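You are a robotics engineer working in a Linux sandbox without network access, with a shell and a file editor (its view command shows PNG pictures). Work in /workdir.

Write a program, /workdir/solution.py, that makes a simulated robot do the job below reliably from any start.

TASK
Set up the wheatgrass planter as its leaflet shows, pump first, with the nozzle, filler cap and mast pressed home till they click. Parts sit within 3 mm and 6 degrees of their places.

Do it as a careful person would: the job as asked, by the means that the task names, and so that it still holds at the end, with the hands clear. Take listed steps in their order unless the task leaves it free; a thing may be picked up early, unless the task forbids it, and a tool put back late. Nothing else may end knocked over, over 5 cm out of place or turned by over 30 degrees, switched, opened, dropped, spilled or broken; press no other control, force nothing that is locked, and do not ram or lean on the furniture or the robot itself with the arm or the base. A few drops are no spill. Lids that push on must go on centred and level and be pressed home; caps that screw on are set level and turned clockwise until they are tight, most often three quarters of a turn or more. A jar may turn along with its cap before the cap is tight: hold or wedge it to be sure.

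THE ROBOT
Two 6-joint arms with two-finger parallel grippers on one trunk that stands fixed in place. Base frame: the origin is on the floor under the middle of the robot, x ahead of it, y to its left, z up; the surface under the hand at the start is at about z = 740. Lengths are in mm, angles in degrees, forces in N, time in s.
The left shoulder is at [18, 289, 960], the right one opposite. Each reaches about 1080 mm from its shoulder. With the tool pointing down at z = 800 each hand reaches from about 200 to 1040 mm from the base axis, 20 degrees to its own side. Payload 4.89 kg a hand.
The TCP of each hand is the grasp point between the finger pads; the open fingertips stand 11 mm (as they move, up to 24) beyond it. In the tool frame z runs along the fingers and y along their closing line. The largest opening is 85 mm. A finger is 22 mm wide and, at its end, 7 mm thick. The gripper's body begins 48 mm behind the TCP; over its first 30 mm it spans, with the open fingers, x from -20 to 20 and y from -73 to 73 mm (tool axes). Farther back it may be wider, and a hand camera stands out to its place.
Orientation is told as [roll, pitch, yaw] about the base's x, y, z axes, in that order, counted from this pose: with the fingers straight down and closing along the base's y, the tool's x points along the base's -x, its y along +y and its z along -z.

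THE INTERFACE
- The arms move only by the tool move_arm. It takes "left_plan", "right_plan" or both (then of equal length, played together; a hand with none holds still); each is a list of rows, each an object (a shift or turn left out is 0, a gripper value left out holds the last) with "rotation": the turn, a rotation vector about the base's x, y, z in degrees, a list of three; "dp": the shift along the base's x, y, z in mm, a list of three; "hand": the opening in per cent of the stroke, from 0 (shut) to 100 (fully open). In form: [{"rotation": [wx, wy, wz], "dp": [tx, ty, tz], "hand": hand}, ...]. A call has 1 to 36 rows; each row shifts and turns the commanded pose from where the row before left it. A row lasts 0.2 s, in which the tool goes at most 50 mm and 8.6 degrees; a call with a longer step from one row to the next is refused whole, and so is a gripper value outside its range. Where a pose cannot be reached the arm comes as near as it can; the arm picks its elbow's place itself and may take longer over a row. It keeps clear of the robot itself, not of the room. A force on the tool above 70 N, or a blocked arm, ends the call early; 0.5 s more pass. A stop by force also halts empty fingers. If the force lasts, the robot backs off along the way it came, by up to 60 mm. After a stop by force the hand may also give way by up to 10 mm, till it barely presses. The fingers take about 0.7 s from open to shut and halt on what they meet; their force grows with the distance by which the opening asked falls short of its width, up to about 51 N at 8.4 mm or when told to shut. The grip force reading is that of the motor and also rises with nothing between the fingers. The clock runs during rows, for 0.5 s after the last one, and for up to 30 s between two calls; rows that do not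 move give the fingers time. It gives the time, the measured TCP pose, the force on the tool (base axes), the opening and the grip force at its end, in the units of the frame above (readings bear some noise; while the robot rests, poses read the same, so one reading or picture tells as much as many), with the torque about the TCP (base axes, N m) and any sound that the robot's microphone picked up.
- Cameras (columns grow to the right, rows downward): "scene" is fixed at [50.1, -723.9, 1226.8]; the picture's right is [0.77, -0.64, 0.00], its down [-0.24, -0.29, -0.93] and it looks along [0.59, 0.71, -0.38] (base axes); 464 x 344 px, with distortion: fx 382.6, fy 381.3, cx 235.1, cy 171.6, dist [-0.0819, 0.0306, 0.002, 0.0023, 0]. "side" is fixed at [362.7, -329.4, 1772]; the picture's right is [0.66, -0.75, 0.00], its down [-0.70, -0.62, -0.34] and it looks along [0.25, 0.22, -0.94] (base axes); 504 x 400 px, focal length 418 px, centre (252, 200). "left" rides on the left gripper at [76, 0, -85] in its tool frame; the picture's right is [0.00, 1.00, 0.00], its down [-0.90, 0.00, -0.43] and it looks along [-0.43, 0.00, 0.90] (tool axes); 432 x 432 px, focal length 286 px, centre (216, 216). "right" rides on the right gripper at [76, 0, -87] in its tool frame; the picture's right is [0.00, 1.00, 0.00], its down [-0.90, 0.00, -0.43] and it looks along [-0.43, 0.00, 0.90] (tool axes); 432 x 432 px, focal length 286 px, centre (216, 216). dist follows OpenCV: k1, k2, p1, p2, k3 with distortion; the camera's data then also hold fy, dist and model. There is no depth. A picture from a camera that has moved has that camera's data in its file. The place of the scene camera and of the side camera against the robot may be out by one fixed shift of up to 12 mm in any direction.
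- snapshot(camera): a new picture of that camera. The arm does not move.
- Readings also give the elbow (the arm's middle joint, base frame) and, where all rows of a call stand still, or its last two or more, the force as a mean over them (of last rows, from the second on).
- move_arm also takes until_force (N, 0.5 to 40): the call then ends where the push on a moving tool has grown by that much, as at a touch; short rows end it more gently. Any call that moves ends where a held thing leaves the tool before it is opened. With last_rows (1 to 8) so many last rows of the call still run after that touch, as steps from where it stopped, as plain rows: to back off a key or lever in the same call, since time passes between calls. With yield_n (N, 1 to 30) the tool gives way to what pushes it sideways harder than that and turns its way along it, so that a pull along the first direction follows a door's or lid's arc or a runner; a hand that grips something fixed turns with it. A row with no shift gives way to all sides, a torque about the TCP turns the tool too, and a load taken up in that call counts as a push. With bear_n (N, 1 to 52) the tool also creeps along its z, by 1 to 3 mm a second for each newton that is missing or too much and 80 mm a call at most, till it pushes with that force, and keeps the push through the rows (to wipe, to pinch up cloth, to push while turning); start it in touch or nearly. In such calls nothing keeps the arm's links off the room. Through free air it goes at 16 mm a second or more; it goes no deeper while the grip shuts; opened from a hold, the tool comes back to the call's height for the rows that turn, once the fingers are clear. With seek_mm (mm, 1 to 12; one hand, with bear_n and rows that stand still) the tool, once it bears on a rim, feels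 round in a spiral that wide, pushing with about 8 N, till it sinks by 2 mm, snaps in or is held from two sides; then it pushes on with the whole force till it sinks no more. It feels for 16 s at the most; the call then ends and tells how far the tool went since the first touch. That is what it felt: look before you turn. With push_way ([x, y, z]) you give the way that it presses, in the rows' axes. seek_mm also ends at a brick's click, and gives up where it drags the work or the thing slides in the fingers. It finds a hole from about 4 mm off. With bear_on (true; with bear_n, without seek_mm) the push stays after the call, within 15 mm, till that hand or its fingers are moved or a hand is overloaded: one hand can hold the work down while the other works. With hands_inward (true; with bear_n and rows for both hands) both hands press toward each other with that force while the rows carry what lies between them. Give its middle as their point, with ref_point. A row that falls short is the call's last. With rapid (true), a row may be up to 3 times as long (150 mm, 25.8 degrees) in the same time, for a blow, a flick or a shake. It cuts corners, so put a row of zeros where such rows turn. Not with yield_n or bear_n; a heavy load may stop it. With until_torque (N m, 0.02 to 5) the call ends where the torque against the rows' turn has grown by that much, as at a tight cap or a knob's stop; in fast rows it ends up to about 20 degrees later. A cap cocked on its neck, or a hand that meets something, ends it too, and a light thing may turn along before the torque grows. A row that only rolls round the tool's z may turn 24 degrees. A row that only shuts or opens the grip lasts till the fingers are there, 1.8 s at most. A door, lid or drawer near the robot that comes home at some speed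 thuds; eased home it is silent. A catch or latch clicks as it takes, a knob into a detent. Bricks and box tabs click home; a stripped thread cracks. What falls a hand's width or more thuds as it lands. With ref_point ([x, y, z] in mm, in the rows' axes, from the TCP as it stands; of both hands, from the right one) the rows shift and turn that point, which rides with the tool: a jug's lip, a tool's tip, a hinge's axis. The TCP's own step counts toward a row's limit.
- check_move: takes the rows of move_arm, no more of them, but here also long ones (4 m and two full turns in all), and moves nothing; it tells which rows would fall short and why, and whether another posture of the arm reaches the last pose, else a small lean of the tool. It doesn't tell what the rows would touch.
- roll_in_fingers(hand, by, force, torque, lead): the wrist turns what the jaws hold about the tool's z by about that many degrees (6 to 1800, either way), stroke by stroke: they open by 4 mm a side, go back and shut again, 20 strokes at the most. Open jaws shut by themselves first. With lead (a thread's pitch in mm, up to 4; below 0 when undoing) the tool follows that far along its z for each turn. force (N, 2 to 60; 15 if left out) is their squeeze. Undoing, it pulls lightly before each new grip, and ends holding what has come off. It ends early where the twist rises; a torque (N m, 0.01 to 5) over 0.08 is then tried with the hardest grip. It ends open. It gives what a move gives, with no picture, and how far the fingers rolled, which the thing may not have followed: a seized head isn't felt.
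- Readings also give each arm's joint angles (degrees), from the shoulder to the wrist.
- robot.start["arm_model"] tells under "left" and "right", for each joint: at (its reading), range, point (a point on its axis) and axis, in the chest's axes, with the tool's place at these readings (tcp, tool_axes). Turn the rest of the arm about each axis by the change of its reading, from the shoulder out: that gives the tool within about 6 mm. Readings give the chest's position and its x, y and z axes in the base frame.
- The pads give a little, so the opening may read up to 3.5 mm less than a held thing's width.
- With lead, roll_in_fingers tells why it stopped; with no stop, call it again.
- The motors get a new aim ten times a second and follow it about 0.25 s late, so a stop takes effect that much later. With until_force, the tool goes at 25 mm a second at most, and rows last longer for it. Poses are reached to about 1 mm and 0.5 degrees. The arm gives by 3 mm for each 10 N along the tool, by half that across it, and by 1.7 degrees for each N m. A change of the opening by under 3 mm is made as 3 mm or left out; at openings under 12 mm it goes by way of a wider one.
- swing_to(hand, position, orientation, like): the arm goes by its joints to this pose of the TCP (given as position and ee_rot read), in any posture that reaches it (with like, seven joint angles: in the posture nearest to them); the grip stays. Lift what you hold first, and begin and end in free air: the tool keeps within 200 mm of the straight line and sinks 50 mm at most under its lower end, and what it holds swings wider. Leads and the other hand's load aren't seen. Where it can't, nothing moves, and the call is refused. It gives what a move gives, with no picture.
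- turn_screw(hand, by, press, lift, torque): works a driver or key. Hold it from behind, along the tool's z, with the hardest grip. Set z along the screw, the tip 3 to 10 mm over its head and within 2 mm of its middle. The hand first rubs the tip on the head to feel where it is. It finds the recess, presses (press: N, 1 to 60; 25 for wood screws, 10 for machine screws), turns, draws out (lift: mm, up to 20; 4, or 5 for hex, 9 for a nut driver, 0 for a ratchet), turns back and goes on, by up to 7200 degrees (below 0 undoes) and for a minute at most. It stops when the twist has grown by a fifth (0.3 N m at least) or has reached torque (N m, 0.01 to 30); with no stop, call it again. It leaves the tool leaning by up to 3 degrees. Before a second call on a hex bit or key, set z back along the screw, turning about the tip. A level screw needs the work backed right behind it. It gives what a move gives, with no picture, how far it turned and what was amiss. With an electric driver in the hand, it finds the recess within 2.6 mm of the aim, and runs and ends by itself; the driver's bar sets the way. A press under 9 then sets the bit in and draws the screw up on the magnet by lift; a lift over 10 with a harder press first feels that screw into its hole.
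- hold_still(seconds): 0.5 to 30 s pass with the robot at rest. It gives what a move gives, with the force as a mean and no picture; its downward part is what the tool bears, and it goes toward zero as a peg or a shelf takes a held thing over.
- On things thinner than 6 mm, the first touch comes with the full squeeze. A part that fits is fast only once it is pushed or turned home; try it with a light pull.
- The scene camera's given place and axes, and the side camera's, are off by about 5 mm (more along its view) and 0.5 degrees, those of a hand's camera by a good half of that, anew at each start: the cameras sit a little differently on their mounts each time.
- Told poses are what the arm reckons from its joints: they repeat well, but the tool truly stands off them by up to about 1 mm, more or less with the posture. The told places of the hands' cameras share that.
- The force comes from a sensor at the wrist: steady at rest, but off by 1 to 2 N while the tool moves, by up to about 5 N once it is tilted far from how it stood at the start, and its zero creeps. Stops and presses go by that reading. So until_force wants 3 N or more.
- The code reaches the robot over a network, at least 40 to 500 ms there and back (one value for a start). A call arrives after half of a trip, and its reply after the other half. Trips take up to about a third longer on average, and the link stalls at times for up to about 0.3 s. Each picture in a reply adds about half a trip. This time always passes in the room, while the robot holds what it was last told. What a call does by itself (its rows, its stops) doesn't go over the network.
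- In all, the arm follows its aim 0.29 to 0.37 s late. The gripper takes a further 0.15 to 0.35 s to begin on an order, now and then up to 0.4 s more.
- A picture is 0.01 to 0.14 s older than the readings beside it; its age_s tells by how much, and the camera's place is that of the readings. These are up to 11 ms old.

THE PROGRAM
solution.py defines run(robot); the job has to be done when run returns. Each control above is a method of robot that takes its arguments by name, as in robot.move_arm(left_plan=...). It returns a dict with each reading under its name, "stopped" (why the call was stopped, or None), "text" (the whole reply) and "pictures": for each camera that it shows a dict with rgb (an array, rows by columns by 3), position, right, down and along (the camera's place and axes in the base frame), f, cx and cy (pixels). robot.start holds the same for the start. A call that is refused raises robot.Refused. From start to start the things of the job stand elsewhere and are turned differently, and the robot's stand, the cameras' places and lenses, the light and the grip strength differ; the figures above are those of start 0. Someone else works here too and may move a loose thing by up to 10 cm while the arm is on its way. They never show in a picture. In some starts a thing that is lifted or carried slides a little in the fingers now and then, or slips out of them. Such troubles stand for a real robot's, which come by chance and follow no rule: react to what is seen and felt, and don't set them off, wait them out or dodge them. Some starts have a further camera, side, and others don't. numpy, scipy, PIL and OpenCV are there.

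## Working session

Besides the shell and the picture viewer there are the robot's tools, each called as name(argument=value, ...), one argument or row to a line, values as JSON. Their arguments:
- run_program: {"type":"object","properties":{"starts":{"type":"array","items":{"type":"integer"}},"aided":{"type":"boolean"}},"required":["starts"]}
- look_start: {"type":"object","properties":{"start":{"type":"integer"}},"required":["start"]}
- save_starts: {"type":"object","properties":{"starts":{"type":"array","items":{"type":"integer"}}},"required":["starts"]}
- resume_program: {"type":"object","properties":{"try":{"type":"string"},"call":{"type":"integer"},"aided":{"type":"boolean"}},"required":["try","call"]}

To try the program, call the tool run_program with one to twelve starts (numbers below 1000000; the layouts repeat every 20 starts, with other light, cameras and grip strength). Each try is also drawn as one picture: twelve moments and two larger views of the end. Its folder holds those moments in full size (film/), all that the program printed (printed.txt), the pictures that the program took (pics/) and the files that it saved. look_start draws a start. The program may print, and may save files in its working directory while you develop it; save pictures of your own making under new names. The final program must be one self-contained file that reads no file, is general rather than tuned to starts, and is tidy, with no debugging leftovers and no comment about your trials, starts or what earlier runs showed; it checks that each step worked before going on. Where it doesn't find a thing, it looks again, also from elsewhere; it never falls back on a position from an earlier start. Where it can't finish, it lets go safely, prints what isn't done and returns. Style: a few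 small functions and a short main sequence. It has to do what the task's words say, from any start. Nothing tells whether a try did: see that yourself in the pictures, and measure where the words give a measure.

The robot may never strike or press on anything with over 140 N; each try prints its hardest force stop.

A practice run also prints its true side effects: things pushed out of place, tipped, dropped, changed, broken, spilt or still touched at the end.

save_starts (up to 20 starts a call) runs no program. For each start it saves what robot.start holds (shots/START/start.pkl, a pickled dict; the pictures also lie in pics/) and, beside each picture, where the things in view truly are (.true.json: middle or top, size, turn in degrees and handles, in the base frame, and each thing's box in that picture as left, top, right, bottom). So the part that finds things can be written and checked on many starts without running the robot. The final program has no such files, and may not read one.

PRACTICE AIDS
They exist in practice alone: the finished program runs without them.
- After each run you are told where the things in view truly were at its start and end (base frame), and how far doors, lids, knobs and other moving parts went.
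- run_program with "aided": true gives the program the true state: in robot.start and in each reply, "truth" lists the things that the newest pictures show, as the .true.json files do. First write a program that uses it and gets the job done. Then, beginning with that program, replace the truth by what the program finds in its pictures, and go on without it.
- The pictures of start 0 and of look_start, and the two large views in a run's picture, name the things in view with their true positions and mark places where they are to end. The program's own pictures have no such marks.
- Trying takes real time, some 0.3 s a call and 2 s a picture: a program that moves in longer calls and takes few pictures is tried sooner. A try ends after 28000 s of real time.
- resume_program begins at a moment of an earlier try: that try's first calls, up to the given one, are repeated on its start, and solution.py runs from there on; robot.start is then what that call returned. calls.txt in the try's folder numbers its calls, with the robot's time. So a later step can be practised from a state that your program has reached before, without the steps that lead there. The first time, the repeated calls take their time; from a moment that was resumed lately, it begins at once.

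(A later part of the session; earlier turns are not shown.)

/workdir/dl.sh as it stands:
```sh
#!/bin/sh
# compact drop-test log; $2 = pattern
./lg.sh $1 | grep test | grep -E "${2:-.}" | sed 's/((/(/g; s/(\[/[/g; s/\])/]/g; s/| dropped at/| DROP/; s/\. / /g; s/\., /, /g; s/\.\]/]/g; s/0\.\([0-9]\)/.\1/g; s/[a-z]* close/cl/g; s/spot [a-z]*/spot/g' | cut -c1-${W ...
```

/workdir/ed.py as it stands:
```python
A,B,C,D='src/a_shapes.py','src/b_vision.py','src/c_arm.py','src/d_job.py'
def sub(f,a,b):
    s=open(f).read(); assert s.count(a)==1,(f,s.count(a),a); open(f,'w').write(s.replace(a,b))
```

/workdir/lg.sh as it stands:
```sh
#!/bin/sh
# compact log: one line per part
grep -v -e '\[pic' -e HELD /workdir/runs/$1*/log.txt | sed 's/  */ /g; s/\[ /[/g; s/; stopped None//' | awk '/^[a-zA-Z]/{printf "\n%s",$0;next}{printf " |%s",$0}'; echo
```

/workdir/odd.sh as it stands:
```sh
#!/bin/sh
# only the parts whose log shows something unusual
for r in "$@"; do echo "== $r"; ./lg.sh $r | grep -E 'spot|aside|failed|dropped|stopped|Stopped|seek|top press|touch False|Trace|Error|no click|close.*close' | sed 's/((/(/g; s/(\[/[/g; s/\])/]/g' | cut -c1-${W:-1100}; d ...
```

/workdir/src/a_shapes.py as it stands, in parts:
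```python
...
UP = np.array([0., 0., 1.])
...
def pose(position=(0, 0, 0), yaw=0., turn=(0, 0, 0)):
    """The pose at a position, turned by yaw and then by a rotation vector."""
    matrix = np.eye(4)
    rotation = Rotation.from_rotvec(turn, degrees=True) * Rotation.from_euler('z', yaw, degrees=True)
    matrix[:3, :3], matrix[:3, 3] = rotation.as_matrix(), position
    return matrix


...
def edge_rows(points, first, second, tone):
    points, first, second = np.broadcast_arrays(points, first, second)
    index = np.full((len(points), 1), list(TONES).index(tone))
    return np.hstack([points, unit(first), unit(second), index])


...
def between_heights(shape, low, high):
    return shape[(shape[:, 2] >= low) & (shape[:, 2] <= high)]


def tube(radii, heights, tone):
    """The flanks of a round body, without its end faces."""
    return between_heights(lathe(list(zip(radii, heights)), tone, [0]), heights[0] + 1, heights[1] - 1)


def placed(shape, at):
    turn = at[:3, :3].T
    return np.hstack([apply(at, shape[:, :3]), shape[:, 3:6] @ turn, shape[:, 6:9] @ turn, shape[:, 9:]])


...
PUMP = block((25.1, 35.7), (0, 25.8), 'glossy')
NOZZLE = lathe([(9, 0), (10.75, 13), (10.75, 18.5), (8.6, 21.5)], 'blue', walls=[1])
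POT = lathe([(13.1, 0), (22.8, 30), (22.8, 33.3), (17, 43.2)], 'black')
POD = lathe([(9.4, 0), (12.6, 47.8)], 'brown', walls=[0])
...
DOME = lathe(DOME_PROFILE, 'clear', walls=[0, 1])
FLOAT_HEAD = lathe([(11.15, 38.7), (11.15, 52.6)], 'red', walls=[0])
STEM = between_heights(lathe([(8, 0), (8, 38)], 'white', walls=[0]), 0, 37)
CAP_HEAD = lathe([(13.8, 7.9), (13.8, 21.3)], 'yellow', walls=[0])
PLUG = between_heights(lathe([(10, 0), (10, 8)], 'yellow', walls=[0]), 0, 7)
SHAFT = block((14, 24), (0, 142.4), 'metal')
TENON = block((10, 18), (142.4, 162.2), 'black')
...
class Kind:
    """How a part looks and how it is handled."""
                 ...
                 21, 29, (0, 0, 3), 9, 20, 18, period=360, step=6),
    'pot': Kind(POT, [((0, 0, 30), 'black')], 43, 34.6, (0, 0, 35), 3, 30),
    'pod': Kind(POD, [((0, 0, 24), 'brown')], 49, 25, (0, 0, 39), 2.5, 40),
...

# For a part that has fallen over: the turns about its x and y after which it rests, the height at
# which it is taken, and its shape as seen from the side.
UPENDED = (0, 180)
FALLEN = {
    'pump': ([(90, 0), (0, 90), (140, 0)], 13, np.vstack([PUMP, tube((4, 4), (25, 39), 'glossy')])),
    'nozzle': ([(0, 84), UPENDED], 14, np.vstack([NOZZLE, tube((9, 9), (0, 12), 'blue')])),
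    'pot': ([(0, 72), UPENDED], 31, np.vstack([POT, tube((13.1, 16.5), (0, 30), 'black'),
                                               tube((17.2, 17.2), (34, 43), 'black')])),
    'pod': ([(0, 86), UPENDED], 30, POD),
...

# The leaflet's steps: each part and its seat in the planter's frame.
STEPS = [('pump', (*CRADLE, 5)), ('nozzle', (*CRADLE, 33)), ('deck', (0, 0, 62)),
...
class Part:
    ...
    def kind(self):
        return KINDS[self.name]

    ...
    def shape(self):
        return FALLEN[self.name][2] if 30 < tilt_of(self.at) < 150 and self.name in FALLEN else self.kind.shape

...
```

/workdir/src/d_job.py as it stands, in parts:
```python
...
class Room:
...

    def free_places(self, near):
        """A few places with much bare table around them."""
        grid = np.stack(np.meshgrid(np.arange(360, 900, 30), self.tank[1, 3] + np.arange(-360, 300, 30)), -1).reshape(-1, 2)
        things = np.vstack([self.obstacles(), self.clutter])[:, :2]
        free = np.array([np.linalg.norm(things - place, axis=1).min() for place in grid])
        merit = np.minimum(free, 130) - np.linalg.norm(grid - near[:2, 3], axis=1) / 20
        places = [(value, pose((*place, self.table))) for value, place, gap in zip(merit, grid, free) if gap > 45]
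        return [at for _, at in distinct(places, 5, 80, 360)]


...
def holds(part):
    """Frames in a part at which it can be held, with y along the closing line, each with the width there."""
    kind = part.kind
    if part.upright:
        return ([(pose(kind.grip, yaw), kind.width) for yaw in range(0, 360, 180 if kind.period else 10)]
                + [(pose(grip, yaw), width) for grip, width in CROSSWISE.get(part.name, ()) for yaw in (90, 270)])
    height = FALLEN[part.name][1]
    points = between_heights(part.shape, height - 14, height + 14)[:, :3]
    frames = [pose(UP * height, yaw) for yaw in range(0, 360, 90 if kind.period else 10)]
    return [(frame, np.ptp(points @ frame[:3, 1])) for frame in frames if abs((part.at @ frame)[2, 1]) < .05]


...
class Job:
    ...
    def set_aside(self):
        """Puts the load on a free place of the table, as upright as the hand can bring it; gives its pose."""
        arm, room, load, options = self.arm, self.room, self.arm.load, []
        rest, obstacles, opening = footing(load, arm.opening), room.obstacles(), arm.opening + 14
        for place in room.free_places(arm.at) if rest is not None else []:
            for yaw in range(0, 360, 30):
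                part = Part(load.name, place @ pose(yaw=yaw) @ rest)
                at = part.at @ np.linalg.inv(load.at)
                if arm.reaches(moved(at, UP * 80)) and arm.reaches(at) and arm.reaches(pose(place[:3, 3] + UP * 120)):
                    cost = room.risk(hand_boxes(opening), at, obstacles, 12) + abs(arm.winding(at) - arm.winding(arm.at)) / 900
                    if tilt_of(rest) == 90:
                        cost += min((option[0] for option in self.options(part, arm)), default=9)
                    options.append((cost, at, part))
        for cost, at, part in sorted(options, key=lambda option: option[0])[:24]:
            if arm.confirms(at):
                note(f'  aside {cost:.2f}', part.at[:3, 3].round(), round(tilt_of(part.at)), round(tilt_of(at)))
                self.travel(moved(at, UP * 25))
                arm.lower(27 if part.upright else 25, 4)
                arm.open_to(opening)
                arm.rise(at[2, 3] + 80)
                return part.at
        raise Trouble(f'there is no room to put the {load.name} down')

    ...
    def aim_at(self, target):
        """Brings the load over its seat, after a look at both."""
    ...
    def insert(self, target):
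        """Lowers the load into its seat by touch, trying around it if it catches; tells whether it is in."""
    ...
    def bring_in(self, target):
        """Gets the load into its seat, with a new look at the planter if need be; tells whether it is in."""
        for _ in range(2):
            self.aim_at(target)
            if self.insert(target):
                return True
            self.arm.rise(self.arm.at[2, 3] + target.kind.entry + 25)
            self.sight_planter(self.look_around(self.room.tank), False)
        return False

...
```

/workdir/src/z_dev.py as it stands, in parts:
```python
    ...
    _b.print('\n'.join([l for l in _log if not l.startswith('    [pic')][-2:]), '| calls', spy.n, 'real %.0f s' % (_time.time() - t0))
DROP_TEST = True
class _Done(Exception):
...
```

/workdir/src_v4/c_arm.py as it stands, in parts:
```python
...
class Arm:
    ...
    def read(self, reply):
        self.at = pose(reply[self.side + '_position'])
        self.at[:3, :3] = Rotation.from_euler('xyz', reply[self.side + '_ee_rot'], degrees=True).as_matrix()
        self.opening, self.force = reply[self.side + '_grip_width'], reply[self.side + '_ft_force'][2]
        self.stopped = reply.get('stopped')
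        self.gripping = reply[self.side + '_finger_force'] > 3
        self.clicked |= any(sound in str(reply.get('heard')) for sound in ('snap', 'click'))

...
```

```bash
cd /workdir && export OMP_NUM_THREADS=1 OPENBLAS_NUM_THREADS=1 && python3 - <<'E'
from ed import *
sub(A,"""def placed(shape, at):""","""def toned(shape, tone):
    return edge_rows(shape[:, :3], shape[:, 3:6], shape[:, 6:9], tone)


def placed(shape, at):""")
sub(A,"""np.vstack([POT, tube((13.1, 16.5), (0, 30), 'black'),
                                               tube((17.2, 17.2), (34, 43), 'black')])),""","""np.vstack([toned(POT, TT), tube((13.1, 16.5), (0, 30), TT),
                                               tube((17.2, 17.2), (34, 43), TT)])),""")
sub(A,"UPENDED = (0, 180)\n","UPENDED = (0, 180)\nimport os; TT=os.environ.get('TT')\n")
sub(A,"Kind(POT, [((0, 0, 30), 'black')]","Kind(POT, [((0, 0, 30), __import__('os').environ.get('SS'))]")
E
for c in "glossy black" "glossy glossy" "metal glossy"; do set -- $c; echo $c; TT=$1 SS=$2 python3 ef.py pot | cut -c1-6,13-; done
```

```text
glossy black
01727  true 72 | 0.48@72(3) 0.40@72(5) 0.34@72(9) 1s
01727  true 72 | 0.74@72(1) 0.51@72(3) 0.32@0(4) 0s
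01920  true 73 | 0.66@72(1) 0.45@72(7) 0.42@72(169) 1s
01931  true 72 | 0.73@72(1) 0.34@72(6) 0.25@180(185) 1s
01935  true 72 | 0.71@72(2) 0.44@72(8) 0.39@72(2) 1s
01936  true 72 | 0.84@72(2) 0.46@72(4) 0.41@72(6) 1s
02037  true 72 | 0.56@72(1) 0.38@72(127) 0.24@0(181) 1s
02037  true 72 | 1.00@0(176) 0.66@72(172) 0.19@0(5) 1s
02038  true 72 | 0.55@72(290) 0.36@72(283) 0.25@72(5) 1s
02038  true 72 | 1.00@0(230) 0.68@72(230) 0.15@0(109) 1s
02039  true 72 | 0.69@72(2) 0.44@72(7) 0.27@180(3) 1s
02039  true 0 | 0.99@0(3) 0.45@72(3) 0.39@72(5) 0s
02039  true 0 | 0.98@0(2) 0.65@72(3) 0.36@72(6) 0s
glossy glossy
01727  true 72 | 0.48@72(3) 0.40@72(5) 0.34@72(9) 1s
01727  true 72 | 0.74@72(1) 0.51@72(3) 0.32@0(4) 1s
01920  true 73 | 0.66@72(1) 0.45@72(7) 0.42@72(169) 1s
01931  true 72 | 0.73@72(1) 0.34@72(6) 0.25@180(185) 1s
01935  true 72 | 0.71@72(2) 0.44@72(8) 0.39@72(2) 1s
01936  true 72 | 0.84@72(2) 0.46@72(4) 0.41@72(6) 1s
02037  true 72 | 0.56@72(1) 0.38@72(127) 0.24@0(181) 1s
02037  true 72 | 1.00@0(176) 0.66@72(172) 0.19@0(5) 1s
02038  true 72 | 0.55@72(290) 0.36@72(283) 0.25@72(5) 1s
02038  true 72 | 1.00@0(230) 0.68@72(230) 0.15@0(109) 1s
02039  true 72 | 0.69@72(2) 0.44@72(7) 0.27@180(3) 1s
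02039  true 0 | 0.99@0(3) 0.45@72(3) 0.39@72(5) 1s
02039  true 0 | 0.98@0(2) 0.65@72(3) 0.36@72(6) 1s
metal glossy
01727  true 72 | 0.48@72(3) 0.40@72(5) 0.34@72(9) 1s
01727  true 72 | 0.75@72(1) 0.51@72(3) 0.32@0(4) 1s
01920  true 73 | 0.66@72(1) 0.48@72(168) 0.44@0(4) 1s
01931  true 72 | 0.73@72(1) 0.46@72(166) 0.31@72(182) 1s
01935  true 72 | 0.71@72(2) 0.44@72(8) 0.39@72(2) 1s
01936  true 72 | 0.84@72(2) 0.46@72(4) 0.41@72(6) 1s
02037  true 72 | 0.62@72(1) 0.28@72(133) 0.28@72(13) 1s
02037  true 72 | 1.00@0(176) 0.66@72(172) 0.19@0(5) 1s
02038  true 72 | 0.61@72(2) 0.40@72(3) 0.24@0(4) 1s
02038  true 72 | 1.00@0(230) 0.68@72(230) 0.15@0(109) 1s
02039  true 72 | 0.70@72(2) 0.45@72(7) 0.36@72(5) 1s
02039  true 0 | 0.99@0(3) 0.46@72(6) 0.37@72(7) 1s
02039  true 0 | 0.98@0(2) 0.66@72(3) 0.36@72(6) 1s
```

```bash
cd /workdir && export OMP_NUM_THREADS=1 OPENBLAS_NUM_THREADS=1 && TT=metal SS=black python3 ef.py pot | cut -c1-6,13-45 | tr '\n' ';'; python3 - <<'E'
from ed import *
sub(A,"import os; TT=os.environ.get('TT')\n","")
sub(A,"__import__('os').environ.get('SS')","'black'")
s=open(A).read().replace(", TT)",", 'shiny')").replace("'metal'","'shiny'"); open(A,'w').write(s)
E
echo; python3 ef.py pod float cap nozzle
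```

```text
01727  true 72 | 0.48@72(3) 0.40@72(5) ;01727  true 72 | 0.75@72(1) 0.51@72(3) ;01920  true 73 | 0.66@72(1) 0.48@72(168;01931  true 72 | 0.73@72(1) 0.46@72(166;01935  true 72 | 0.71@72(2) 0.44@72(8) ;01936  true 72 | 0.84@72(2) 0.46@72(4) ;02037  true 72 | 0.62@72(1) 0.28@72(133;02037  true 72 | 1.00@0(176) 0.66@72(17;02038  true 72 | 0.61@72(2) 0.40@72(3) ;02038  true 72 | 1.00@0(230) 0.68@72(23;02039  true 72 | 0.70@72(2) 0.45@72(7) ;02039  true 0 | 0.99@0(3) 0.46@72(6) 0.;02039  true 0 | 0.98@0(2) 0.66@72(3) 0.;
01920 cap    true None | 0.88@180(-1) 0.00@0(-1) 1s
01931 cap    true None | 0.93@0(-1) 1s
01935 cap    true None | 0.84@0(-1) 1s
01936 cap    true None | 0.95@0(-1) 0.18@0(-1) 1s
02030 cap    true None | 0.95@0(-1) 0.46@0(-1) 0.23@0(-1) 1s
02037 cap    true None | 0.92@0(-1) 0.27@0(-1) 1s
02038 cap    true None | 0.96@0(-1) 1s
02039 cap    true None | 0.95@0(-1) 0.24@0(-1) 0.23@0(-1) 1s
02039 cap    true None | 0.64@89(-1) 0.44@64(-1) 1s
02039 cap    true None | 0.89@0(-1) 1s
01920 float  true 85 | 0.59@180(17) 0.57@85(1) 0.31@0(315) 0s
01931 float  true 85 | 0.87@85(2) 0.57@180(20) 0.23@85(38) 0s
01935 float  true 85 | 0.79@85(2) 0.60@180(19) 0.29@85(37) 0s
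01936 float  true 85 | 0.89@85(1) 0.73@180(18) 0.30@85(18) 0s
02030 float  true 0 | 0.78@0(1) 0.18@85(32) 0.17@85(6) 0s
02037 float  true 85 | 0.84@85(2) 0.60@180(18) 0.31@85(37) 0s
02037 float  true 0 | 1.00@0(1) 0.16@85(26) 0.15@85(22) 0s
02038 float  true 85 | 0.82@85(1) 0.53@180(18) 0.34@0(167) 0s
02038 float  true 85 | 0.78@85(1) 0.60@180(19) 0.27@85(36) 0s
02038 float  true 0 | 0.99@0(0) 0.16@85(26) 0.13@85(28) 0s
02039 float  true 85 | 0.76@85(3) 0.55@180(19) 0.25@85(26) 0s
02039 float  true 85 | 0.76@85(3) 0.56@180(20) 0.28@85(37) 0s
02039 float  true 0 | 0.96@0(3) 0.17@85(31) 0.12@85(29) 0s
01920 nozzle true None | 0.98@0(-1) 0s
01931 nozzle true None | 1.00@0(-1) 0s
01935 nozzle true None | 0.16@84(-1) 0.00@0(-1) 0.00@0(-1) 0s
01936 nozzle true None | 1.00@0(-1) 0s
02037 nozzle true None | 0.95@84(-1) 0.66@84(-1) 0s
02037 nozzle true None | 0.95@84(-1) 0.03@180(-1) 0s
02037 nozzle true None | 0.99@0(-1) 0s
02038 nozzle true None | 1.00@0(-1) 0s
02038 nozzle true None | 1.00@0(-1) 0.24@0(-1) 0s
02039 nozzle true None | 1.00@0(-1) 0.02@180(-1) 0s
02039 nozzle true None | 1.00@0(-1) 0.21@0(-1) 0s
01920 pod    true 84 | 0.90@86(2) 0.64@86(3) 0.53@86(188) 1s
01931 pod    true 84 | 0.92@86(1) 0.69@86(1) 0.25@0(175) 1s
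01935 pod    true 84 | 0.89@86(2) 0.64@86(2) 0.37@86(170) 1s
01936 pod    true 84 | 0.93@86(2) 0.68@86(3) 0.34@0(3) 1s
02030 pod    true 0 | 0.99@0(1) 0.33@86(189) 0.29@86(198) 1s
02037 pod    true 84 | 0.88@86(1) 0.46@86(0) 0.43@86(137) 1s
02037 pod    true 0 | 0.90@0(2) 0.44@86(147) 0.38@86(146) 1s
02037 pod    true 84 | 0.87@86(2) 0.50@86(2) 0.35@86(167) 1s
02037 pod    true 85 | 0.90@86(1) 0.54@86(1) 0.07@0(166) 1s
02037 pod    true 0 | 0.99@0(1) 0.45@86(193) 0.39@86(96) 1s
02038 pod    true 0 | 0.93@0(1) 0.49@86(175) 0.40@86(188) 1s
02038 pod    true 84 | 0.92@86(1) 0.67@86(1) 0.34@86(146) 1s
02039 pod    true 0 | 0.97@0(2) 0.50@0(197) 0.40@86(136) 1s
02039 pod    true 84 | 0.87@86(2) 0.59@86(2) 0.33@0(2) 1s
02039 pod    true 84 | 0.91@86(2) 0.59@86(2) 0.36@0(3) 1s
02039 pod    true 0 | 0.99@0(3) 0.48@86(153) 0.34@86(153) 1s
```

```bash
cd /workdir && python3 - <<'E'
from ed import *
s=open(A).read(); i=s.index("# For a part that has fallen over"); j=s.index("# The leaflet's steps")
s=s[:i]+'''# For a part that has fallen over: the turns about its x and y after which it rests, the heights at
# which it can be taken, and its shape as seen from the side.
FALLEN = {
    'pump': ([(90, 0), (0, 90), (140, 0)], [13], np.vstack([PUMP, tube((4, 4), (25, 39), 'glossy')])),
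    'nozzle': ([(0, 84), (0, 180)], [14], np.vstack([NOZZLE, tube((9, 9), (0, 12), 'blue')])),
    'pot': ([(0, 72), (0, 180)], [31, 12], toned(np.vstack([POT, tube((13.1, 16.5), (0, 30), 'black'),
                                                            tube((17.2, 17.2), (34, 43), 'black')]), 'shiny')),
    'pod': ([(0, 86)], [30, 14], POD),
    'dome': ([(0, 90), (0, 180)], [16], DOME),
    'float': ([(0, 85)], [43, 18], np.vstack([FLOAT_HEAD, STEM])),
    'cap': ([(0, 64), (0, 90), (0, 180)], [14], np.vstack([CAP_HEAD, PLUG])),
    'mast': ([(90, 0), (0, 90)], [105, 70], np.vstack([between_heights(TENON, 143, 163), SHAFT])),
}

'''+s[j:]
open(A,'w').write(s)
sub(D,"""    height = FALLEN[part.name][1]
    points = between_heights(part.shape, height - 14, height + 14)[:, :3]
    frames = [pose(UP * height, yaw) for yaw in range(0, 360, 90 if kind.period else 10)]
    return [(frame, np.ptp(points @ frame[:3, 1])) for frame in frames if abs((part.at @ frame)[2, 1]) < .05]
""","""    frames = [pose(UP * height, yaw) for height in FALLEN[part.name][1] for yaw in range(0, 360, 90 if kind.period else 10)]
    return [(frame, np.ptp(between_heights(part.shape, frame[2, 3] - 14, frame[2, 3] + 14)[:, :3] @ frame[:3, 1]))
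            for frame in frames if abs((part.at @ frame)[2, 1]) < .05]
""")
sub(D,"""    def free_places(self, near):
        \"\"\"A few places with much bare table around them.\"\"\"
        grid = np.stack(np.meshgrid(np.arange(360, 900, 30), self.tank[1, 3] + np.arange(-360, 300, 30)), -1).reshape(-1, 2)
""","""    def free_places(self, near, side):
        \"\"\"A few places with much bare table around them, on the left (1) or the right (-1) side.\"\"\"
        grid = np.stack(np.meshgrid(np.arange(360, 900, 30), self.tank[1, 3] + np.arange(-360, 300, 30)), -1).reshape(-1, 2)
        grid = grid[grid[:, 1] * side > -130]
""")
sub(D,"room.free_places(arm.at)","room.free_places(arm.at, arm.sign)")
sub(D,"""            self.aim_at(target)
            if self.insert(target):
                return True
""","""            with suppress(Blocked):
                self.aim_at(target)
                if self.insert(target):
                    return True
""")
sub('src/z_dev.py',"DROP_TEST = True","DROP_TEST = False")
E
./build.sh; cp -r src src_v5
```

```text
1407 solution.py
```

run_program(
  starts=[51,55,56,57,58,59],
)

```text
start 51: the program ran to its end; ended at 500 s after 178 calls; force stops 0; side effects: none; picture: runs/021_start51/film.png
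truly, at the start (base frame, mm): black water pump middle [791.0, -96.0, 759.0], turned -34.0 degrees; teal planter deck middle [775.0, 188.0, 755.0], turned -89.0 degrees; black net pot middle [461.0, -36.0, 761.0], turned -18.0 degrees; brown seed pod middle [663.0, -205.0, 764.0], turned -40.0 degrees; clear dome middle [406.0, 140.0, 757.0], turned 167.0 degrees; black net pot middle [579.0, -52.0, 761.0], turned -16.0 degrees; brown seed pod middle [785.0, 1.0, 764.0], turned -101.0 degrees; clear dome middle [496.0, 170.0, 757.0], turned -156.0 degrees; black net pot middle [478.0, 57.0, 761.0], turned -119.0 degrees; brown seed pod middle [534.0, -140.0, 764.0], turned 113.0 degrees; clear dome middle [534.0, 441.0, 757.0], turned -19.0 degrees; black net pot middle [789.0, -168.0, 761.0], turned 172.0 degrees; brown seed pod middle [710.0, -48.0, 764.0], turned -84.0 degrees; clear dome middle [411.0, 294.0, 757.0], turned -25.0 degrees; red level float middle [549.0, -206.0, 767.0], turned -137.0 degrees; white lamp hood middle [805.0, 446.0, 750.0], turned 180.0 degrees
truly, at the end (base frame, mm): black water pump middle [602.0, 150.0, 764.0], turned -90.0 degrees; teal planter deck middle [626.0, 150.0, 817.0], turned -90.0 degrees; black net pot middle [461.0, -36.0, 761.0], turned -18.0 degrees; brown seed pod middle [663.0, -205.0, 764.0], turned -40.0 degrees; clear dome middle [406.0, 140.0, 757.0], turned 167.0 degrees; black net pot middle [579.0, -52.0, 761.0], turned -16.0 degrees; brown seed pod middle [785.0, 1.0, 764.0], turned -101.0 degrees; clear dome middle [496.0, 170.0, 757.0], turned -156.0 degrees; black net pot middle [478.0, 57.0, 761.0], turned -119.0 degrees; brown seed pod middle [534.0, -140.0, 764.0], turned 113.0 degrees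; clear dome middle [534.0, 441.0, 757.0], turned -19.0 degrees; black net pot middle [641.0, 53.0, 801.0], turned -48.0 degrees; brown seed pod middle [710.0, -48.0, 764.0], turned -84.0 degrees; clear dome middle [411.0, 294.0, 757.0], turned -25.0 degrees; red level float middle [549.0, -206.0, 767.0], turned -137.0 degrees; white lamp hood middle [805.0, 446.0, 750.0], turned 180.0 degrees
  spot pot [((0.91), ([580., -53., 739.]), 0), ((0.43), ([674.,  36., 822.]), 72)]
Stopped: the pot could not be taken. Not fitted: pot, pot, pot, pod, pod, pod, pod, dome, dome, dome, dome, float, cap, mast, hood | calls 178 real 717 s

start 55: the program ran to its end; ended at 891 s after 388 calls; force stops 0; side effects: none; picture: runs/021_start55/film.png
truly, at the start (base frame, mm): black water pump middle [685.0, -183.0, 759.0], turned 102.0 degrees; teal planter deck middle [801.0, 127.0, 755.0], turned -83.0 degrees; black net pot middle [414.0, 223.0, 761.0], turned 42.0 degrees; brown seed pod middle [515.0, 16.0, 764.0], turned 148.0 degrees; clear dome middle [643.0, 403.0, 757.0], turned -56.0 degrees; black net pot middle [448.0, 31.0, 761.0], turned -86.0 degrees; brown seed pod middle [341.0, 23.0, 764.0], turned -7.0 degrees; clear dome middle [504.0, 242.0, 757.0], turned 169.0 degrees; black net pot middle [621.0, -51.0, 761.0], turned -156.0 degrees; brown seed pod middle [529.0, -107.0, 764.0], turned -98.0 degrees; clear dome middle [543.0, 357.0, 757.0], turned 1.0 degrees; black net pot middle [848.0, -194.0, 761.0], turned 60.0 degrees; brown seed pod middle [500.0, 89.0, 764.0], turned -147.0 degrees; clear dome middle [446.0, 385.0, 757.0], turned 160.0 degrees; red level float middle [487.0, -169.0, 767.0], turned -133.0 degrees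; white lamp hood middle [817.0, 429.0, 750.0], turned -180.0 degrees
truly, at the end (base frame, mm): black water pump middle [602.0, 151.0, 764.0], turned 90.0 degrees; teal planter deck middle [626.0, 151.0, 817.0], turned -90.0 degrees; black net pot middle [640.0, 247.0, 801.0], turned 37.0 degrees; brown seed pod middle [639.0, 120.0, 807.0], turned 148.0 degrees; clear dome middle [640.0, 247.0, 830.0], turned -102.0 degrees; black net pot middle [639.0, 183.0, 801.0], turned -86.0 degrees; brown seed pod middle [639.0, 182.0, 807.0], turned -8.0 degrees; clear dome middle [639.0, 55.0, 830.0], turned 169.0 degrees; black net pot middle [640.0, 119.0, 801.0], turned 124.0 degrees; brown seed pod middle [639.0, 55.0, 807.0], turned -99.0 degrees; clear dome middle [639.0, 119.0, 830.0], turned -14.0 degrees; black net pot middle [640.0, 55.0, 801.0], turned 149.0 degrees; brown seed pod middle [639.0, 247.0, 807.0], turned -151.0 degrees; clear dome middle [639.0, 184.0, 830.0], turned -155.0 degrees; red level float middle [595.0, 87.0, 799.0], turned -134.0 degrees; white lamp hood middle [661.0, 151.0, 920.0], turned -90.0 degrees
  seated 0.98 [1.6 0.4]
The planter is set up. | calls 388 real 1376 s

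start 56: the program ran to its end; ended at 791 s after 328 calls; force stops 0; side effects: none; picture: runs/021_start56/film.png
truly, at the start (base frame, mm): black water pump middle [807.0, -278.0, 759.0], turned 51.0 degrees; teal planter deck middle [745.0, 57.0, 755.0], turned -87.0 degrees; black net pot middle [434.0, 78.0, 761.0], turned 109.0 degrees; brown seed pod middle [553.0, -128.0, 764.0], turned -84.0 degrees; clear dome middle [514.0, 238.0, 757.0], turned -143.0 degrees; black net pot middle [500.0, -284.0, 761.0], turned 60.0 degrees; brown seed pod middle [732.0, -221.0, 764.0], turned -98.0 degrees; clear dome middle [522.0, 327.0, 757.0], turned -141.0 degrees; black net pot middle [429.0, -136.0, 761.0], turned 177.0 degrees; brown seed pod middle [512.0, -198.0, 764.0], turned -40.0 degrees; clear dome middle [373.0, 213.0, 757.0], turned 163.0 degrees; black net pot middle [410.0, -11.0, 761.0], turned 101.0 degrees; brown seed pod middle [689.0, -343.0, 764.0], turned -2.0 degrees; clear dome middle [596.0, 253.0, 757.0], turned -177.0 degrees; red level float middle [620.0, -170.0, 767.0], turned 47.0 degrees; white lamp hood middle [760.0, 339.0, 750.0], turned -180.0 degrees
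truly, at the end (base frame, mm): black water pump middle [552.0, 51.0, 764.0], turned 90.0 degrees; teal planter deck middle [576.0, 50.0, 817.0], turned -90.0 degrees; black net pot middle [590.0, 146.0, 801.0], turned 108.0 degrees; brown seed pod middle [590.0, 146.0, 807.0], turned -174.0 degrees; clear dome middle [589.0, 18.0, 830.0], turned -138.0 degrees; black net pot middle [590.0, -46.0, 801.0], turned 121.0 degrees; brown seed pod middle [590.0, 19.0, 807.0], turned -98.0 degrees; clear dome middle [590.0, 146.0, 830.0], turned -177.0 degrees; black net pot middle [590.0, 19.0, 801.0], turned 177.0 degrees; brown seed pod middle [589.0, 82.0, 807.0], turned -42.0 degrees; clear dome middle [589.0, -46.0, 830.0], turned 163.0 degrees; black net pot middle [589.0, 82.0, 801.0], turned 101.0 degrees; brown seed pod middle [589.0, -46.0, 807.0], turned 102.0 degrees; clear dome middle [589.0, 81.0, 830.0], turned -43.0 degrees; red level float middle [545.0, -14.0, 799.0], turned 46.0 degrees; white lamp hood middle [611.0, 50.0, 920.0], turned -90.0 degrees
  seated 1.00 [ 1.9 -0.2]
The planter is set up. | calls 328 real 1262 s

start 57: the program ran to its end; ended at 1010 s after 419 calls; force stops 0; side effects: none; picture: runs/021_start57/film.png
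truly, at the start (base frame, mm): black water pump middle [722.0, -172.0, 759.0], turned 73.0 degrees; teal planter deck middle [734.0, 66.0, 755.0], turned -92.0 degrees; black net pot middle [431.0, 215.0, 761.0], turned -2.0 degrees; brown seed pod middle [696.0, -226.0, 764.0], turned 101.0 degrees; clear dome middle [486.0, 293.0, 757.0], turned -89.0 degrees; black net pot middle [559.0, -299.0, 761.0], turned 173.0 degrees; brown seed pod middle [455.0, -188.0, 764.0], turned -8.0 degrees; clear dome middle [440.0, 61.0, 757.0], turned -104.0 degrees; black net pot middle [720.0, -320.0, 761.0], turned 157.0 degrees; brown seed pod middle [781.0, -158.0, 764.0], turned -71.0 degrees; clear dome middle [571.0, 297.0, 757.0], turned -113.0 degrees; black net pot middle [440.0, -97.0, 761.0], turned 14.0 degrees; brown seed pod middle [443.0, -30.0, 764.0], turned 82.0 degrees; clear dome middle [336.0, 339.0, 757.0], turned 162.0 degrees; red level float middle [381.0, -335.0, 767.0], turned -165.0 degrees; white lamp hood middle [763.0, 344.0, 750.0], turned -180.0 degrees
truly, at the end (base frame, mm): black water pump middle [551.0, 51.0, 764.0], turned 90.0 degrees; teal planter deck middle [576.0, 49.0, 817.0], turned -90.0 degrees; black net pot middle [589.0, 82.0, 801.0], turned -93.0 degrees; brown seed pod middle [589.0, -45.0, 807.0], turned 160.0 degrees; clear dome middle [589.0, 18.0, 830.0], turned 91.0 degrees; black net pot middle [589.0, -46.0, 801.0], turned 173.0 degrees; brown seed pod middle [588.0, 18.0, 807.0], turned -114.0 degrees; clear dome middle [589.0, -46.0, 830.0], turned -104.0 degrees; black net pot middle [590.0, 146.0, 801.0], turned 67.0 degrees; brown seed pod middle [588.0, 82.0, 807.0], turned -171.0 degrees; clear dome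 middle [590.0, 82.0, 830.0], turned -164.0 degrees; black net pot middle [589.0, 18.0, 801.0], turned 61.0 degrees; brown seed pod middle [591.0, 146.0, 807.0], turned 81.0 degrees; clear dome middle [589.0, 146.0, 830.0], turned 26.0 degrees; red level float middle [544.0, -15.0, 799.0], turned 105.0 degrees; white lamp hood middle [610.0, 50.0, 926.0], turned -90.0 degrees
  spot hood [((0.34), ([ 937., -194.,  740.]), 0), ((0.21), ([581., -44., 810.]), 0)]
Stopped: the hood is not to be seen. Not fitted: hood | calls 419 real 1529 s

start 58: the program ran to its end; ended at 760 s after 324 calls; force stops 0; side effects: none; picture: runs/021_start58/film.png
truly, at the start (base frame, mm): black water pump middle [715.0, -305.0, 759.0], turned 160.0 degrees; teal planter deck middle [747.0, -20.0, 755.0], turned -87.0 degrees; black net pot middle [458.0, 26.0, 761.0], turned -71.0 degrees; brown seed pod middle [796.0, -259.0, 764.0], turned 23.0 degrees; clear dome middle [386.0, 35.0, 757.0], turned 106.0 degrees; black net pot middle [400.0, -189.0, 761.0], turned 113.0 degrees; brown seed pod middle [655.0, -333.0, 764.0], turned -144.0 degrees; clear dome middle [480.0, 189.0, 757.0], turned -54.0 degrees; black net pot middle [432.0, -275.0, 761.0], turned -158.0 degrees; brown seed pod middle [757.0, -195.0, 764.0], turned -156.0 degrees; clear dome middle [387.0, 248.0, 757.0], turned -97.0 degrees; black net pot middle [539.0, -183.0, 761.0], turned -93.0 degrees; brown seed pod middle [814.0, -324.0, 764.0], turned -41.0 degrees; clear dome middle [511.0, 315.0, 757.0], turned 100.0 degrees; red level float middle [653.0, -220.0, 767.0], turned 119.0 degrees; white lamp hood middle [776.0, 288.0, 750.0], turned -179.0 degrees
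truly, at the end (base frame, mm): black water pump middle [552.0, 1.0, 764.0], turned -90.0 degrees; teal planter deck middle [576.0, 1.0, 817.0], turned -90.0 degrees; black net pot middle [589.0, 96.0, 801.0], turned -70.0 degrees; brown seed pod middle [590.0, 31.0, 807.0], turned 12.0 degrees; clear dome middle [589.0, -96.0, 830.0], turned 106.0 degrees; black net pot middle [589.0, -32.0, 801.0], turned 113.0 degrees; brown seed pod middle [590.0, -96.0, 807.0], turned -44.0 degrees; clear dome middle [589.0, -33.0, 830.0], turned -79.0 degrees; black net pot middle [589.0, -96.0, 801.0], turned -158.0 degrees; brown seed pod middle [590.0, 96.0, 807.0], turned -146.0 degrees; clear dome middle [589.0, 31.0, 830.0], turned -142.0 degrees; black net pot middle [590.0, 32.0, 801.0], turned -3.0 degrees; brown seed pod middle [589.0, -31.0, 807.0], turned -132.0 degrees; clear dome middle [590.0, 95.0, 830.0], turned -20.0 degrees; red level float middle [545.0, -64.0, 799.0], turned 119.0 degrees; white lamp hood middle [611.0, 0.0, 920.0], turned -90.0 degrees
  seated 0.93 [ 2.1 -0.6]
The planter is set up. | calls 324 real 1241 s

start 59: the program ran to its end; ended at 814 s after 362 calls; force stops 1, the hardest at 70 N; side effects: none; picture: runs/021_start59/film.png
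truly, at the start (base frame, mm): black water pump middle [881.0, -206.0, 759.0], turned 36.0 degrees; teal planter deck middle [727.0, 50.0, 755.0], turned -89.0 degrees; black net pot middle [566.0, -146.0, 761.0], turned -98.0 degrees; brown seed pod middle [693.0, -269.0, 764.0], turned 23.0 degrees; clear dome middle [457.0, 172.0, 757.0], turned 179.0 degrees; black net pot middle [506.0, -246.0, 761.0], turned -57.0 degrees; brown seed pod middle [650.0, -155.0, 764.0], turned -94.0 degrees; clear dome middle [521.0, 307.0, 757.0], turned 172.0 degrees; black net pot middle [412.0, -67.0, 761.0], turned 117.0 degrees; brown seed pod middle [475.0, -112.0, 764.0], turned -102.0 degrees; clear dome middle [371.0, 259.0, 757.0], turned 136.0 degrees; black net pot middle [601.0, -229.0, 761.0], turned -131.0 degrees; brown seed pod middle [698.0, -162.0, 764.0], turned 150.0 degrees; clear dome middle [602.0, 363.0, 757.0], turned 50.0 degrees; red level float middle [765.0, -186.0, 767.0], turned 110.0 degrees; white lamp hood middle [755.0, 347.0, 750.0], turned -180.0 degrees
truly, at the end (base frame, mm): black water pump middle [552.0, 51.0, 764.0], turned 90.0 degrees; teal planter deck middle [575.0, 51.0, 817.0], turned -90.0 degrees; black net pot middle [589.0, 83.0, 801.0], turned -178.0 degrees; brown seed pod middle [588.0, -45.0, 807.0], turned 24.0 degrees; clear dome middle [589.0, -45.0, 830.0], turned 179.0 degrees; black net pot middle [589.0, -45.0, 801.0], turned -13.0 degrees; brown seed pod middle [590.0, 82.0, 807.0], turned -63.0 degrees; clear dome middle [589.0, 82.0, 830.0], turned -144.0 degrees; black net pot middle [589.0, 147.0, 801.0], turned 117.0 degrees; brown seed pod middle [589.0, 146.0, 807.0], turned -114.0 degrees; clear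 dome middle [588.0, 19.0, 830.0], turned 91.0 degrees; black net pot middle [589.0, 19.0, 801.0], turned -126.0 degrees; brown seed pod middle [589.0, 19.0, 807.0], turned 160.0 degrees; clear dome middle [589.0, 146.0, 830.0], turned 84.0 degrees; red level float middle [543.0, -12.0, 799.0], turned 111.0 degrees; white lamp hood middle [611.0, 50.0, 920.0], turned -90.0 degrees
  seated 0.94 [ 1.4 -0.6]
The planter is set up. | calls 362 real 1252 s
```

```bash
cd /workdir; W=1400 ./odd.sh 021_start51 021_start57 021_start59 021_start55 021_start56 021_start58 | sed 's/\. / /g; s/\., /, /g; s/\.\]/]/g; s/0\.\([0-9]\)/.\1/g'
```

```text
== 021_start51
deck (0, 0, 62) | plan .08 lean 0 | deck close [(.23), [14.1, -8.9], 0)] | spot deck [(1.0), [800, 237, 739], 0), (.03), [680, 195, 743], 0)] | plan .01 lean 0 | deck close [(.98), [-.3, -.2], 0)] | held .77 .74 .2 | planter 1.00 [-1.6 -.4] -.1 | touch True [-.1 .7 .1] | planter .88 [-.4 -.4] .0 | seated .79 [-.6 -.4]
pot (14, -32, 40) | plan .11 lean 0 | pot close [(.32), [-8.6, .1], 0)] | spot pot [(.92), [580, -53, 739], 0), (.45), [673, 34, 822], 72)] | plan .11 lean 0 | pot close [(.73), [.2, .1], 0)] | spot pot [(.92), [580, -53, 739], 0), (.41), [694, 35, 809], 0)] | plan .11 lean 0 | pot close [(.75), [.2, .2], 0)] | spot pot [(.95), [580, -53, 739], 0), (.42), [674, 34, 822], 72)] | plan .11 lean 0 | pot close [(.76), [.1, .2], 0)] | spot pot [(.93), [580, -53, 739], 0), (.43), [694, 35, 809], 0)] | plan .11 lean 0 | pot close [(.75), [.1, .2], 0)] | spot pot [(.93), [580, -53, 739], 0), (.41), [673, 26, 822], 72)] | plan .11 lean 0 | pot close [(.74), [.1, .2], 0)] | spot pot [(.95), [580, -53, 739], 0), (.4), [674, 36, 822], 72)] | plan .11 lean 0 | pot close [(.75), [0 , .1], 0)] | spot pot [(.94), [580, -53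, 739], 0), (.44), [673, 33, 822], 72)] | plan .11 lean 0 | pot close [(.74), [.1, .2], 0)] | spot pot [(.91), [580, -53, 739], 0), (.43), [674, 36, 822], 72)]
Stopped: the pot could not be taken Not fitted: pot, pot, pot, pod, pod, pod, pod, dome, dome, dome, dome, float, cap, mast, hood
== 021_start57
pump (-24, 0, 5) | plan 1.29 lean 8 | pump close [(.79), [1.1, -.1], 0)] | aside .06 [360 -220 740] 0 8 | [50 heard None; stopped stopped in row 5 (right hand): the held thing left the tool; the commanded pose is now the measured one] | dropped at [703 -175 826] | spot pump [(.78), [721, -172, 740], 0), (.39), [604, -60, 744], 0)] | plan 1.13 lean 8 | pump close [(.78), [.7, -.3], 0)] | aside .05 [360 -220 740] 0 8 | spot pump [(.87), [359, -219, 740], 0)] | plan .05 lean 0 | pump close [(.86), [-0 , -.1], 0)] | held .74 .74 .3 | planter .98 [-0 -.1] -.1 | touch True [-0 -.1 0 ] | planter .88 [0 -.1] -.1 | seated .86 [-1.7 .1]
pot (14, 96, 40) | spot pot [(.78), [718, -321, 740], 0), (.45), [620, 60, 822], 72)] | plan .65 lean 0 | pot close [(.7), [.9, -.1], 0)] | held .23 .62 -2.5 | planter .68 [-.7 -0 ] -.0 | touch True [.4 -.1 -2.4] | planter .81 [-.2 -.1] .0 | seated .90 [-.8 -.1]
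hood (69, 0, 170) | plan .11 lean 0 | hood close [(.37), [-5.9, -.3], 0)] | spot hood [(.88), [762, 311, 740], 0), (.04), [655, 169, 810], 0)] | plan .11 lean 0 | hood close [(.86), [.6, -.1], 0)] | held .28 .26 .5 | touch True [.1 -.4 9.8] | press [.2 -.1 8.6] | seated .16 [3 .1] | seated .02 [-.6 -.5] | spot hood [(.33), [795, 166, 740], 0), (.3), [635, 40, 810], 0)] | spot hood [(.4), [795, -53, 740], 0), (.22), [588, 89, 810], 0)] | spot hood [(.34), [937, -194, 740], 0), (.21), [581, -44, 810], 0)]
Stopped: the hood is not to be seen Not fitted: hood
== 021_start59
pump (-24, 0, 5) | plan 1.90 lean 16 | pump close [(.83), [-.3, -.7], 0)] | aside .01 [360 -309 740] 0 16 | spot pump [(.95), [360, -308, 740], 0)] | plan .03 lean 0 | pump close [(.95), [.1, .3], 0)] | held .63 .66 1.0 | planter .99 [-.1 .6] .1 | touch True [.6 .4 5.3] | press [.4 .2 5.1] | held .08 .07 .8 | touch True [.3 .2 5.3] | press [.3 .1 5.2] | held .13 .14 .9 | touch True [-.4 -0 4.4] | press [-.1 -.3 -.3] | planter .92 [-0 .2] .1 | seated .91 [-1.9 .7]
nozzle (-24, 0, 33) | plan .01 lean 0 | nozzle close [] | spot nozzle [(1.0), [807, -332, 740], 0)] | plan .22 lean 0 | nozzle close [(.99), [.6, .2], 0)] | held .72 .69 .6 | planter .99 [-.1 -.3] .1 | touch True [-.4 .1 7.4] | [102 heard snap] | push True [.1 -0 -.2] | planter .92 [.1 -0 ] .1 | seated 1.00 [.5 .1]
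cap (-32, 64, 62) | plan .50 lean 0 | cap close [(.79), [-1.1, 1.2], 0)] | held .53 .58 1.1 | planter .85 [.4 -.4] -.1 | hole .82 [.5 1.8] | touch True [-1.1 1.8 8 ] | push False [.7 2.7 5.7] | top press False [1.3 .8 6.4] | [317 heard snap; stopped stopped in row 8 (right hand): the force on the tool passed its limit at 70 N (the readings are from after the stop); the commanded pose is now the measured one] | top press True [1.5 .9 -.8] | planter .97 [-.7 -1.7] .0 | seated .69 [.6 .7]
== 021_start55
cap (-32, 64, 62) | plan .01 lean 0 | cap close [(.85), [.1, .7], 0)] | held .82 .82 -.2 | planter .69 [.1 -.5] .1 | hole .73 [2.9 .5] | touch True [.6 .2 7.8] | push False [-2.3 1 2.8] | [294 heard snap] | top press True [1.6 2 -1 ] | planter .96 [-2.8 -.5] -.1 | seated .82 [.8 1 ]
hood (69, 0, 170) | plan .17 lean 0 | hood close [(.66), [.6, -.7], 0)] | aside .00 [360 360 740] 0 0 | spot hood [(.85), [360, 360, 740], 0)] | plan .05 lean 0 | hood close [(.84), [.1, -.3], 0)] | aside .00 [360 120 740] 0 0 | [338 heard None; stopped stopped in row 5 (left hand): the held thing left the tool; the commanded pose is now the measured one] | dropped at [360 283 765] | spot hood [(.78), [361, 359, 740], 0)] | plan .05 lean 0 | hood close [(.78), [0 , -.3], 0)] | aside .00 [360 360 740] 0 0 | spot hood [(.85), [359, 360, 740], 0)] | plan .05 lean 0 | hood close [(.84), [0 , -.3], 0)] | aside .00 [360 240 740] 0 0 | spot hood [(.8), [360, 240, 740], 0)] | plan .05 lean 0 | hood close [(.79), [.3, .2], 0)] | held .47 .47 .5 | touch True [.4 -.1 -.3] | seated 1.00 [-.3 .1]
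== 021_start56
pod (14, -96, 43) | plan .49 lean 0 | pod close [(.09), [1.3, 4.4], 0)] | spot pod [(.94), [664, -294, 740], 0)] | plan .11 lean 0 | pod close [(.88), [.1, .5], 0)] | held .57 .52 -1.0 | planter .86 [.3 .9] -.1 | touch True [.7 -.7 1 ] | planter .83 [-0 .1] -.0 | seated .39
== 021_start58
pod (14, -96, 43) | plan .07 lean 0 | pod close [(.09), [5.1, -6 ], 0)] | spot pod [(.89), [716, -344, 739], 0)] | plan .07 lean 0 | pod close [(.89), [-0 , .2], 0)] | held .62 .62 -.1 | planter .75 [-.3 .2] -.1 | touch True [.1 .1 1.3] | planter .76 [-0 -.4] -.0 | seated .52
```

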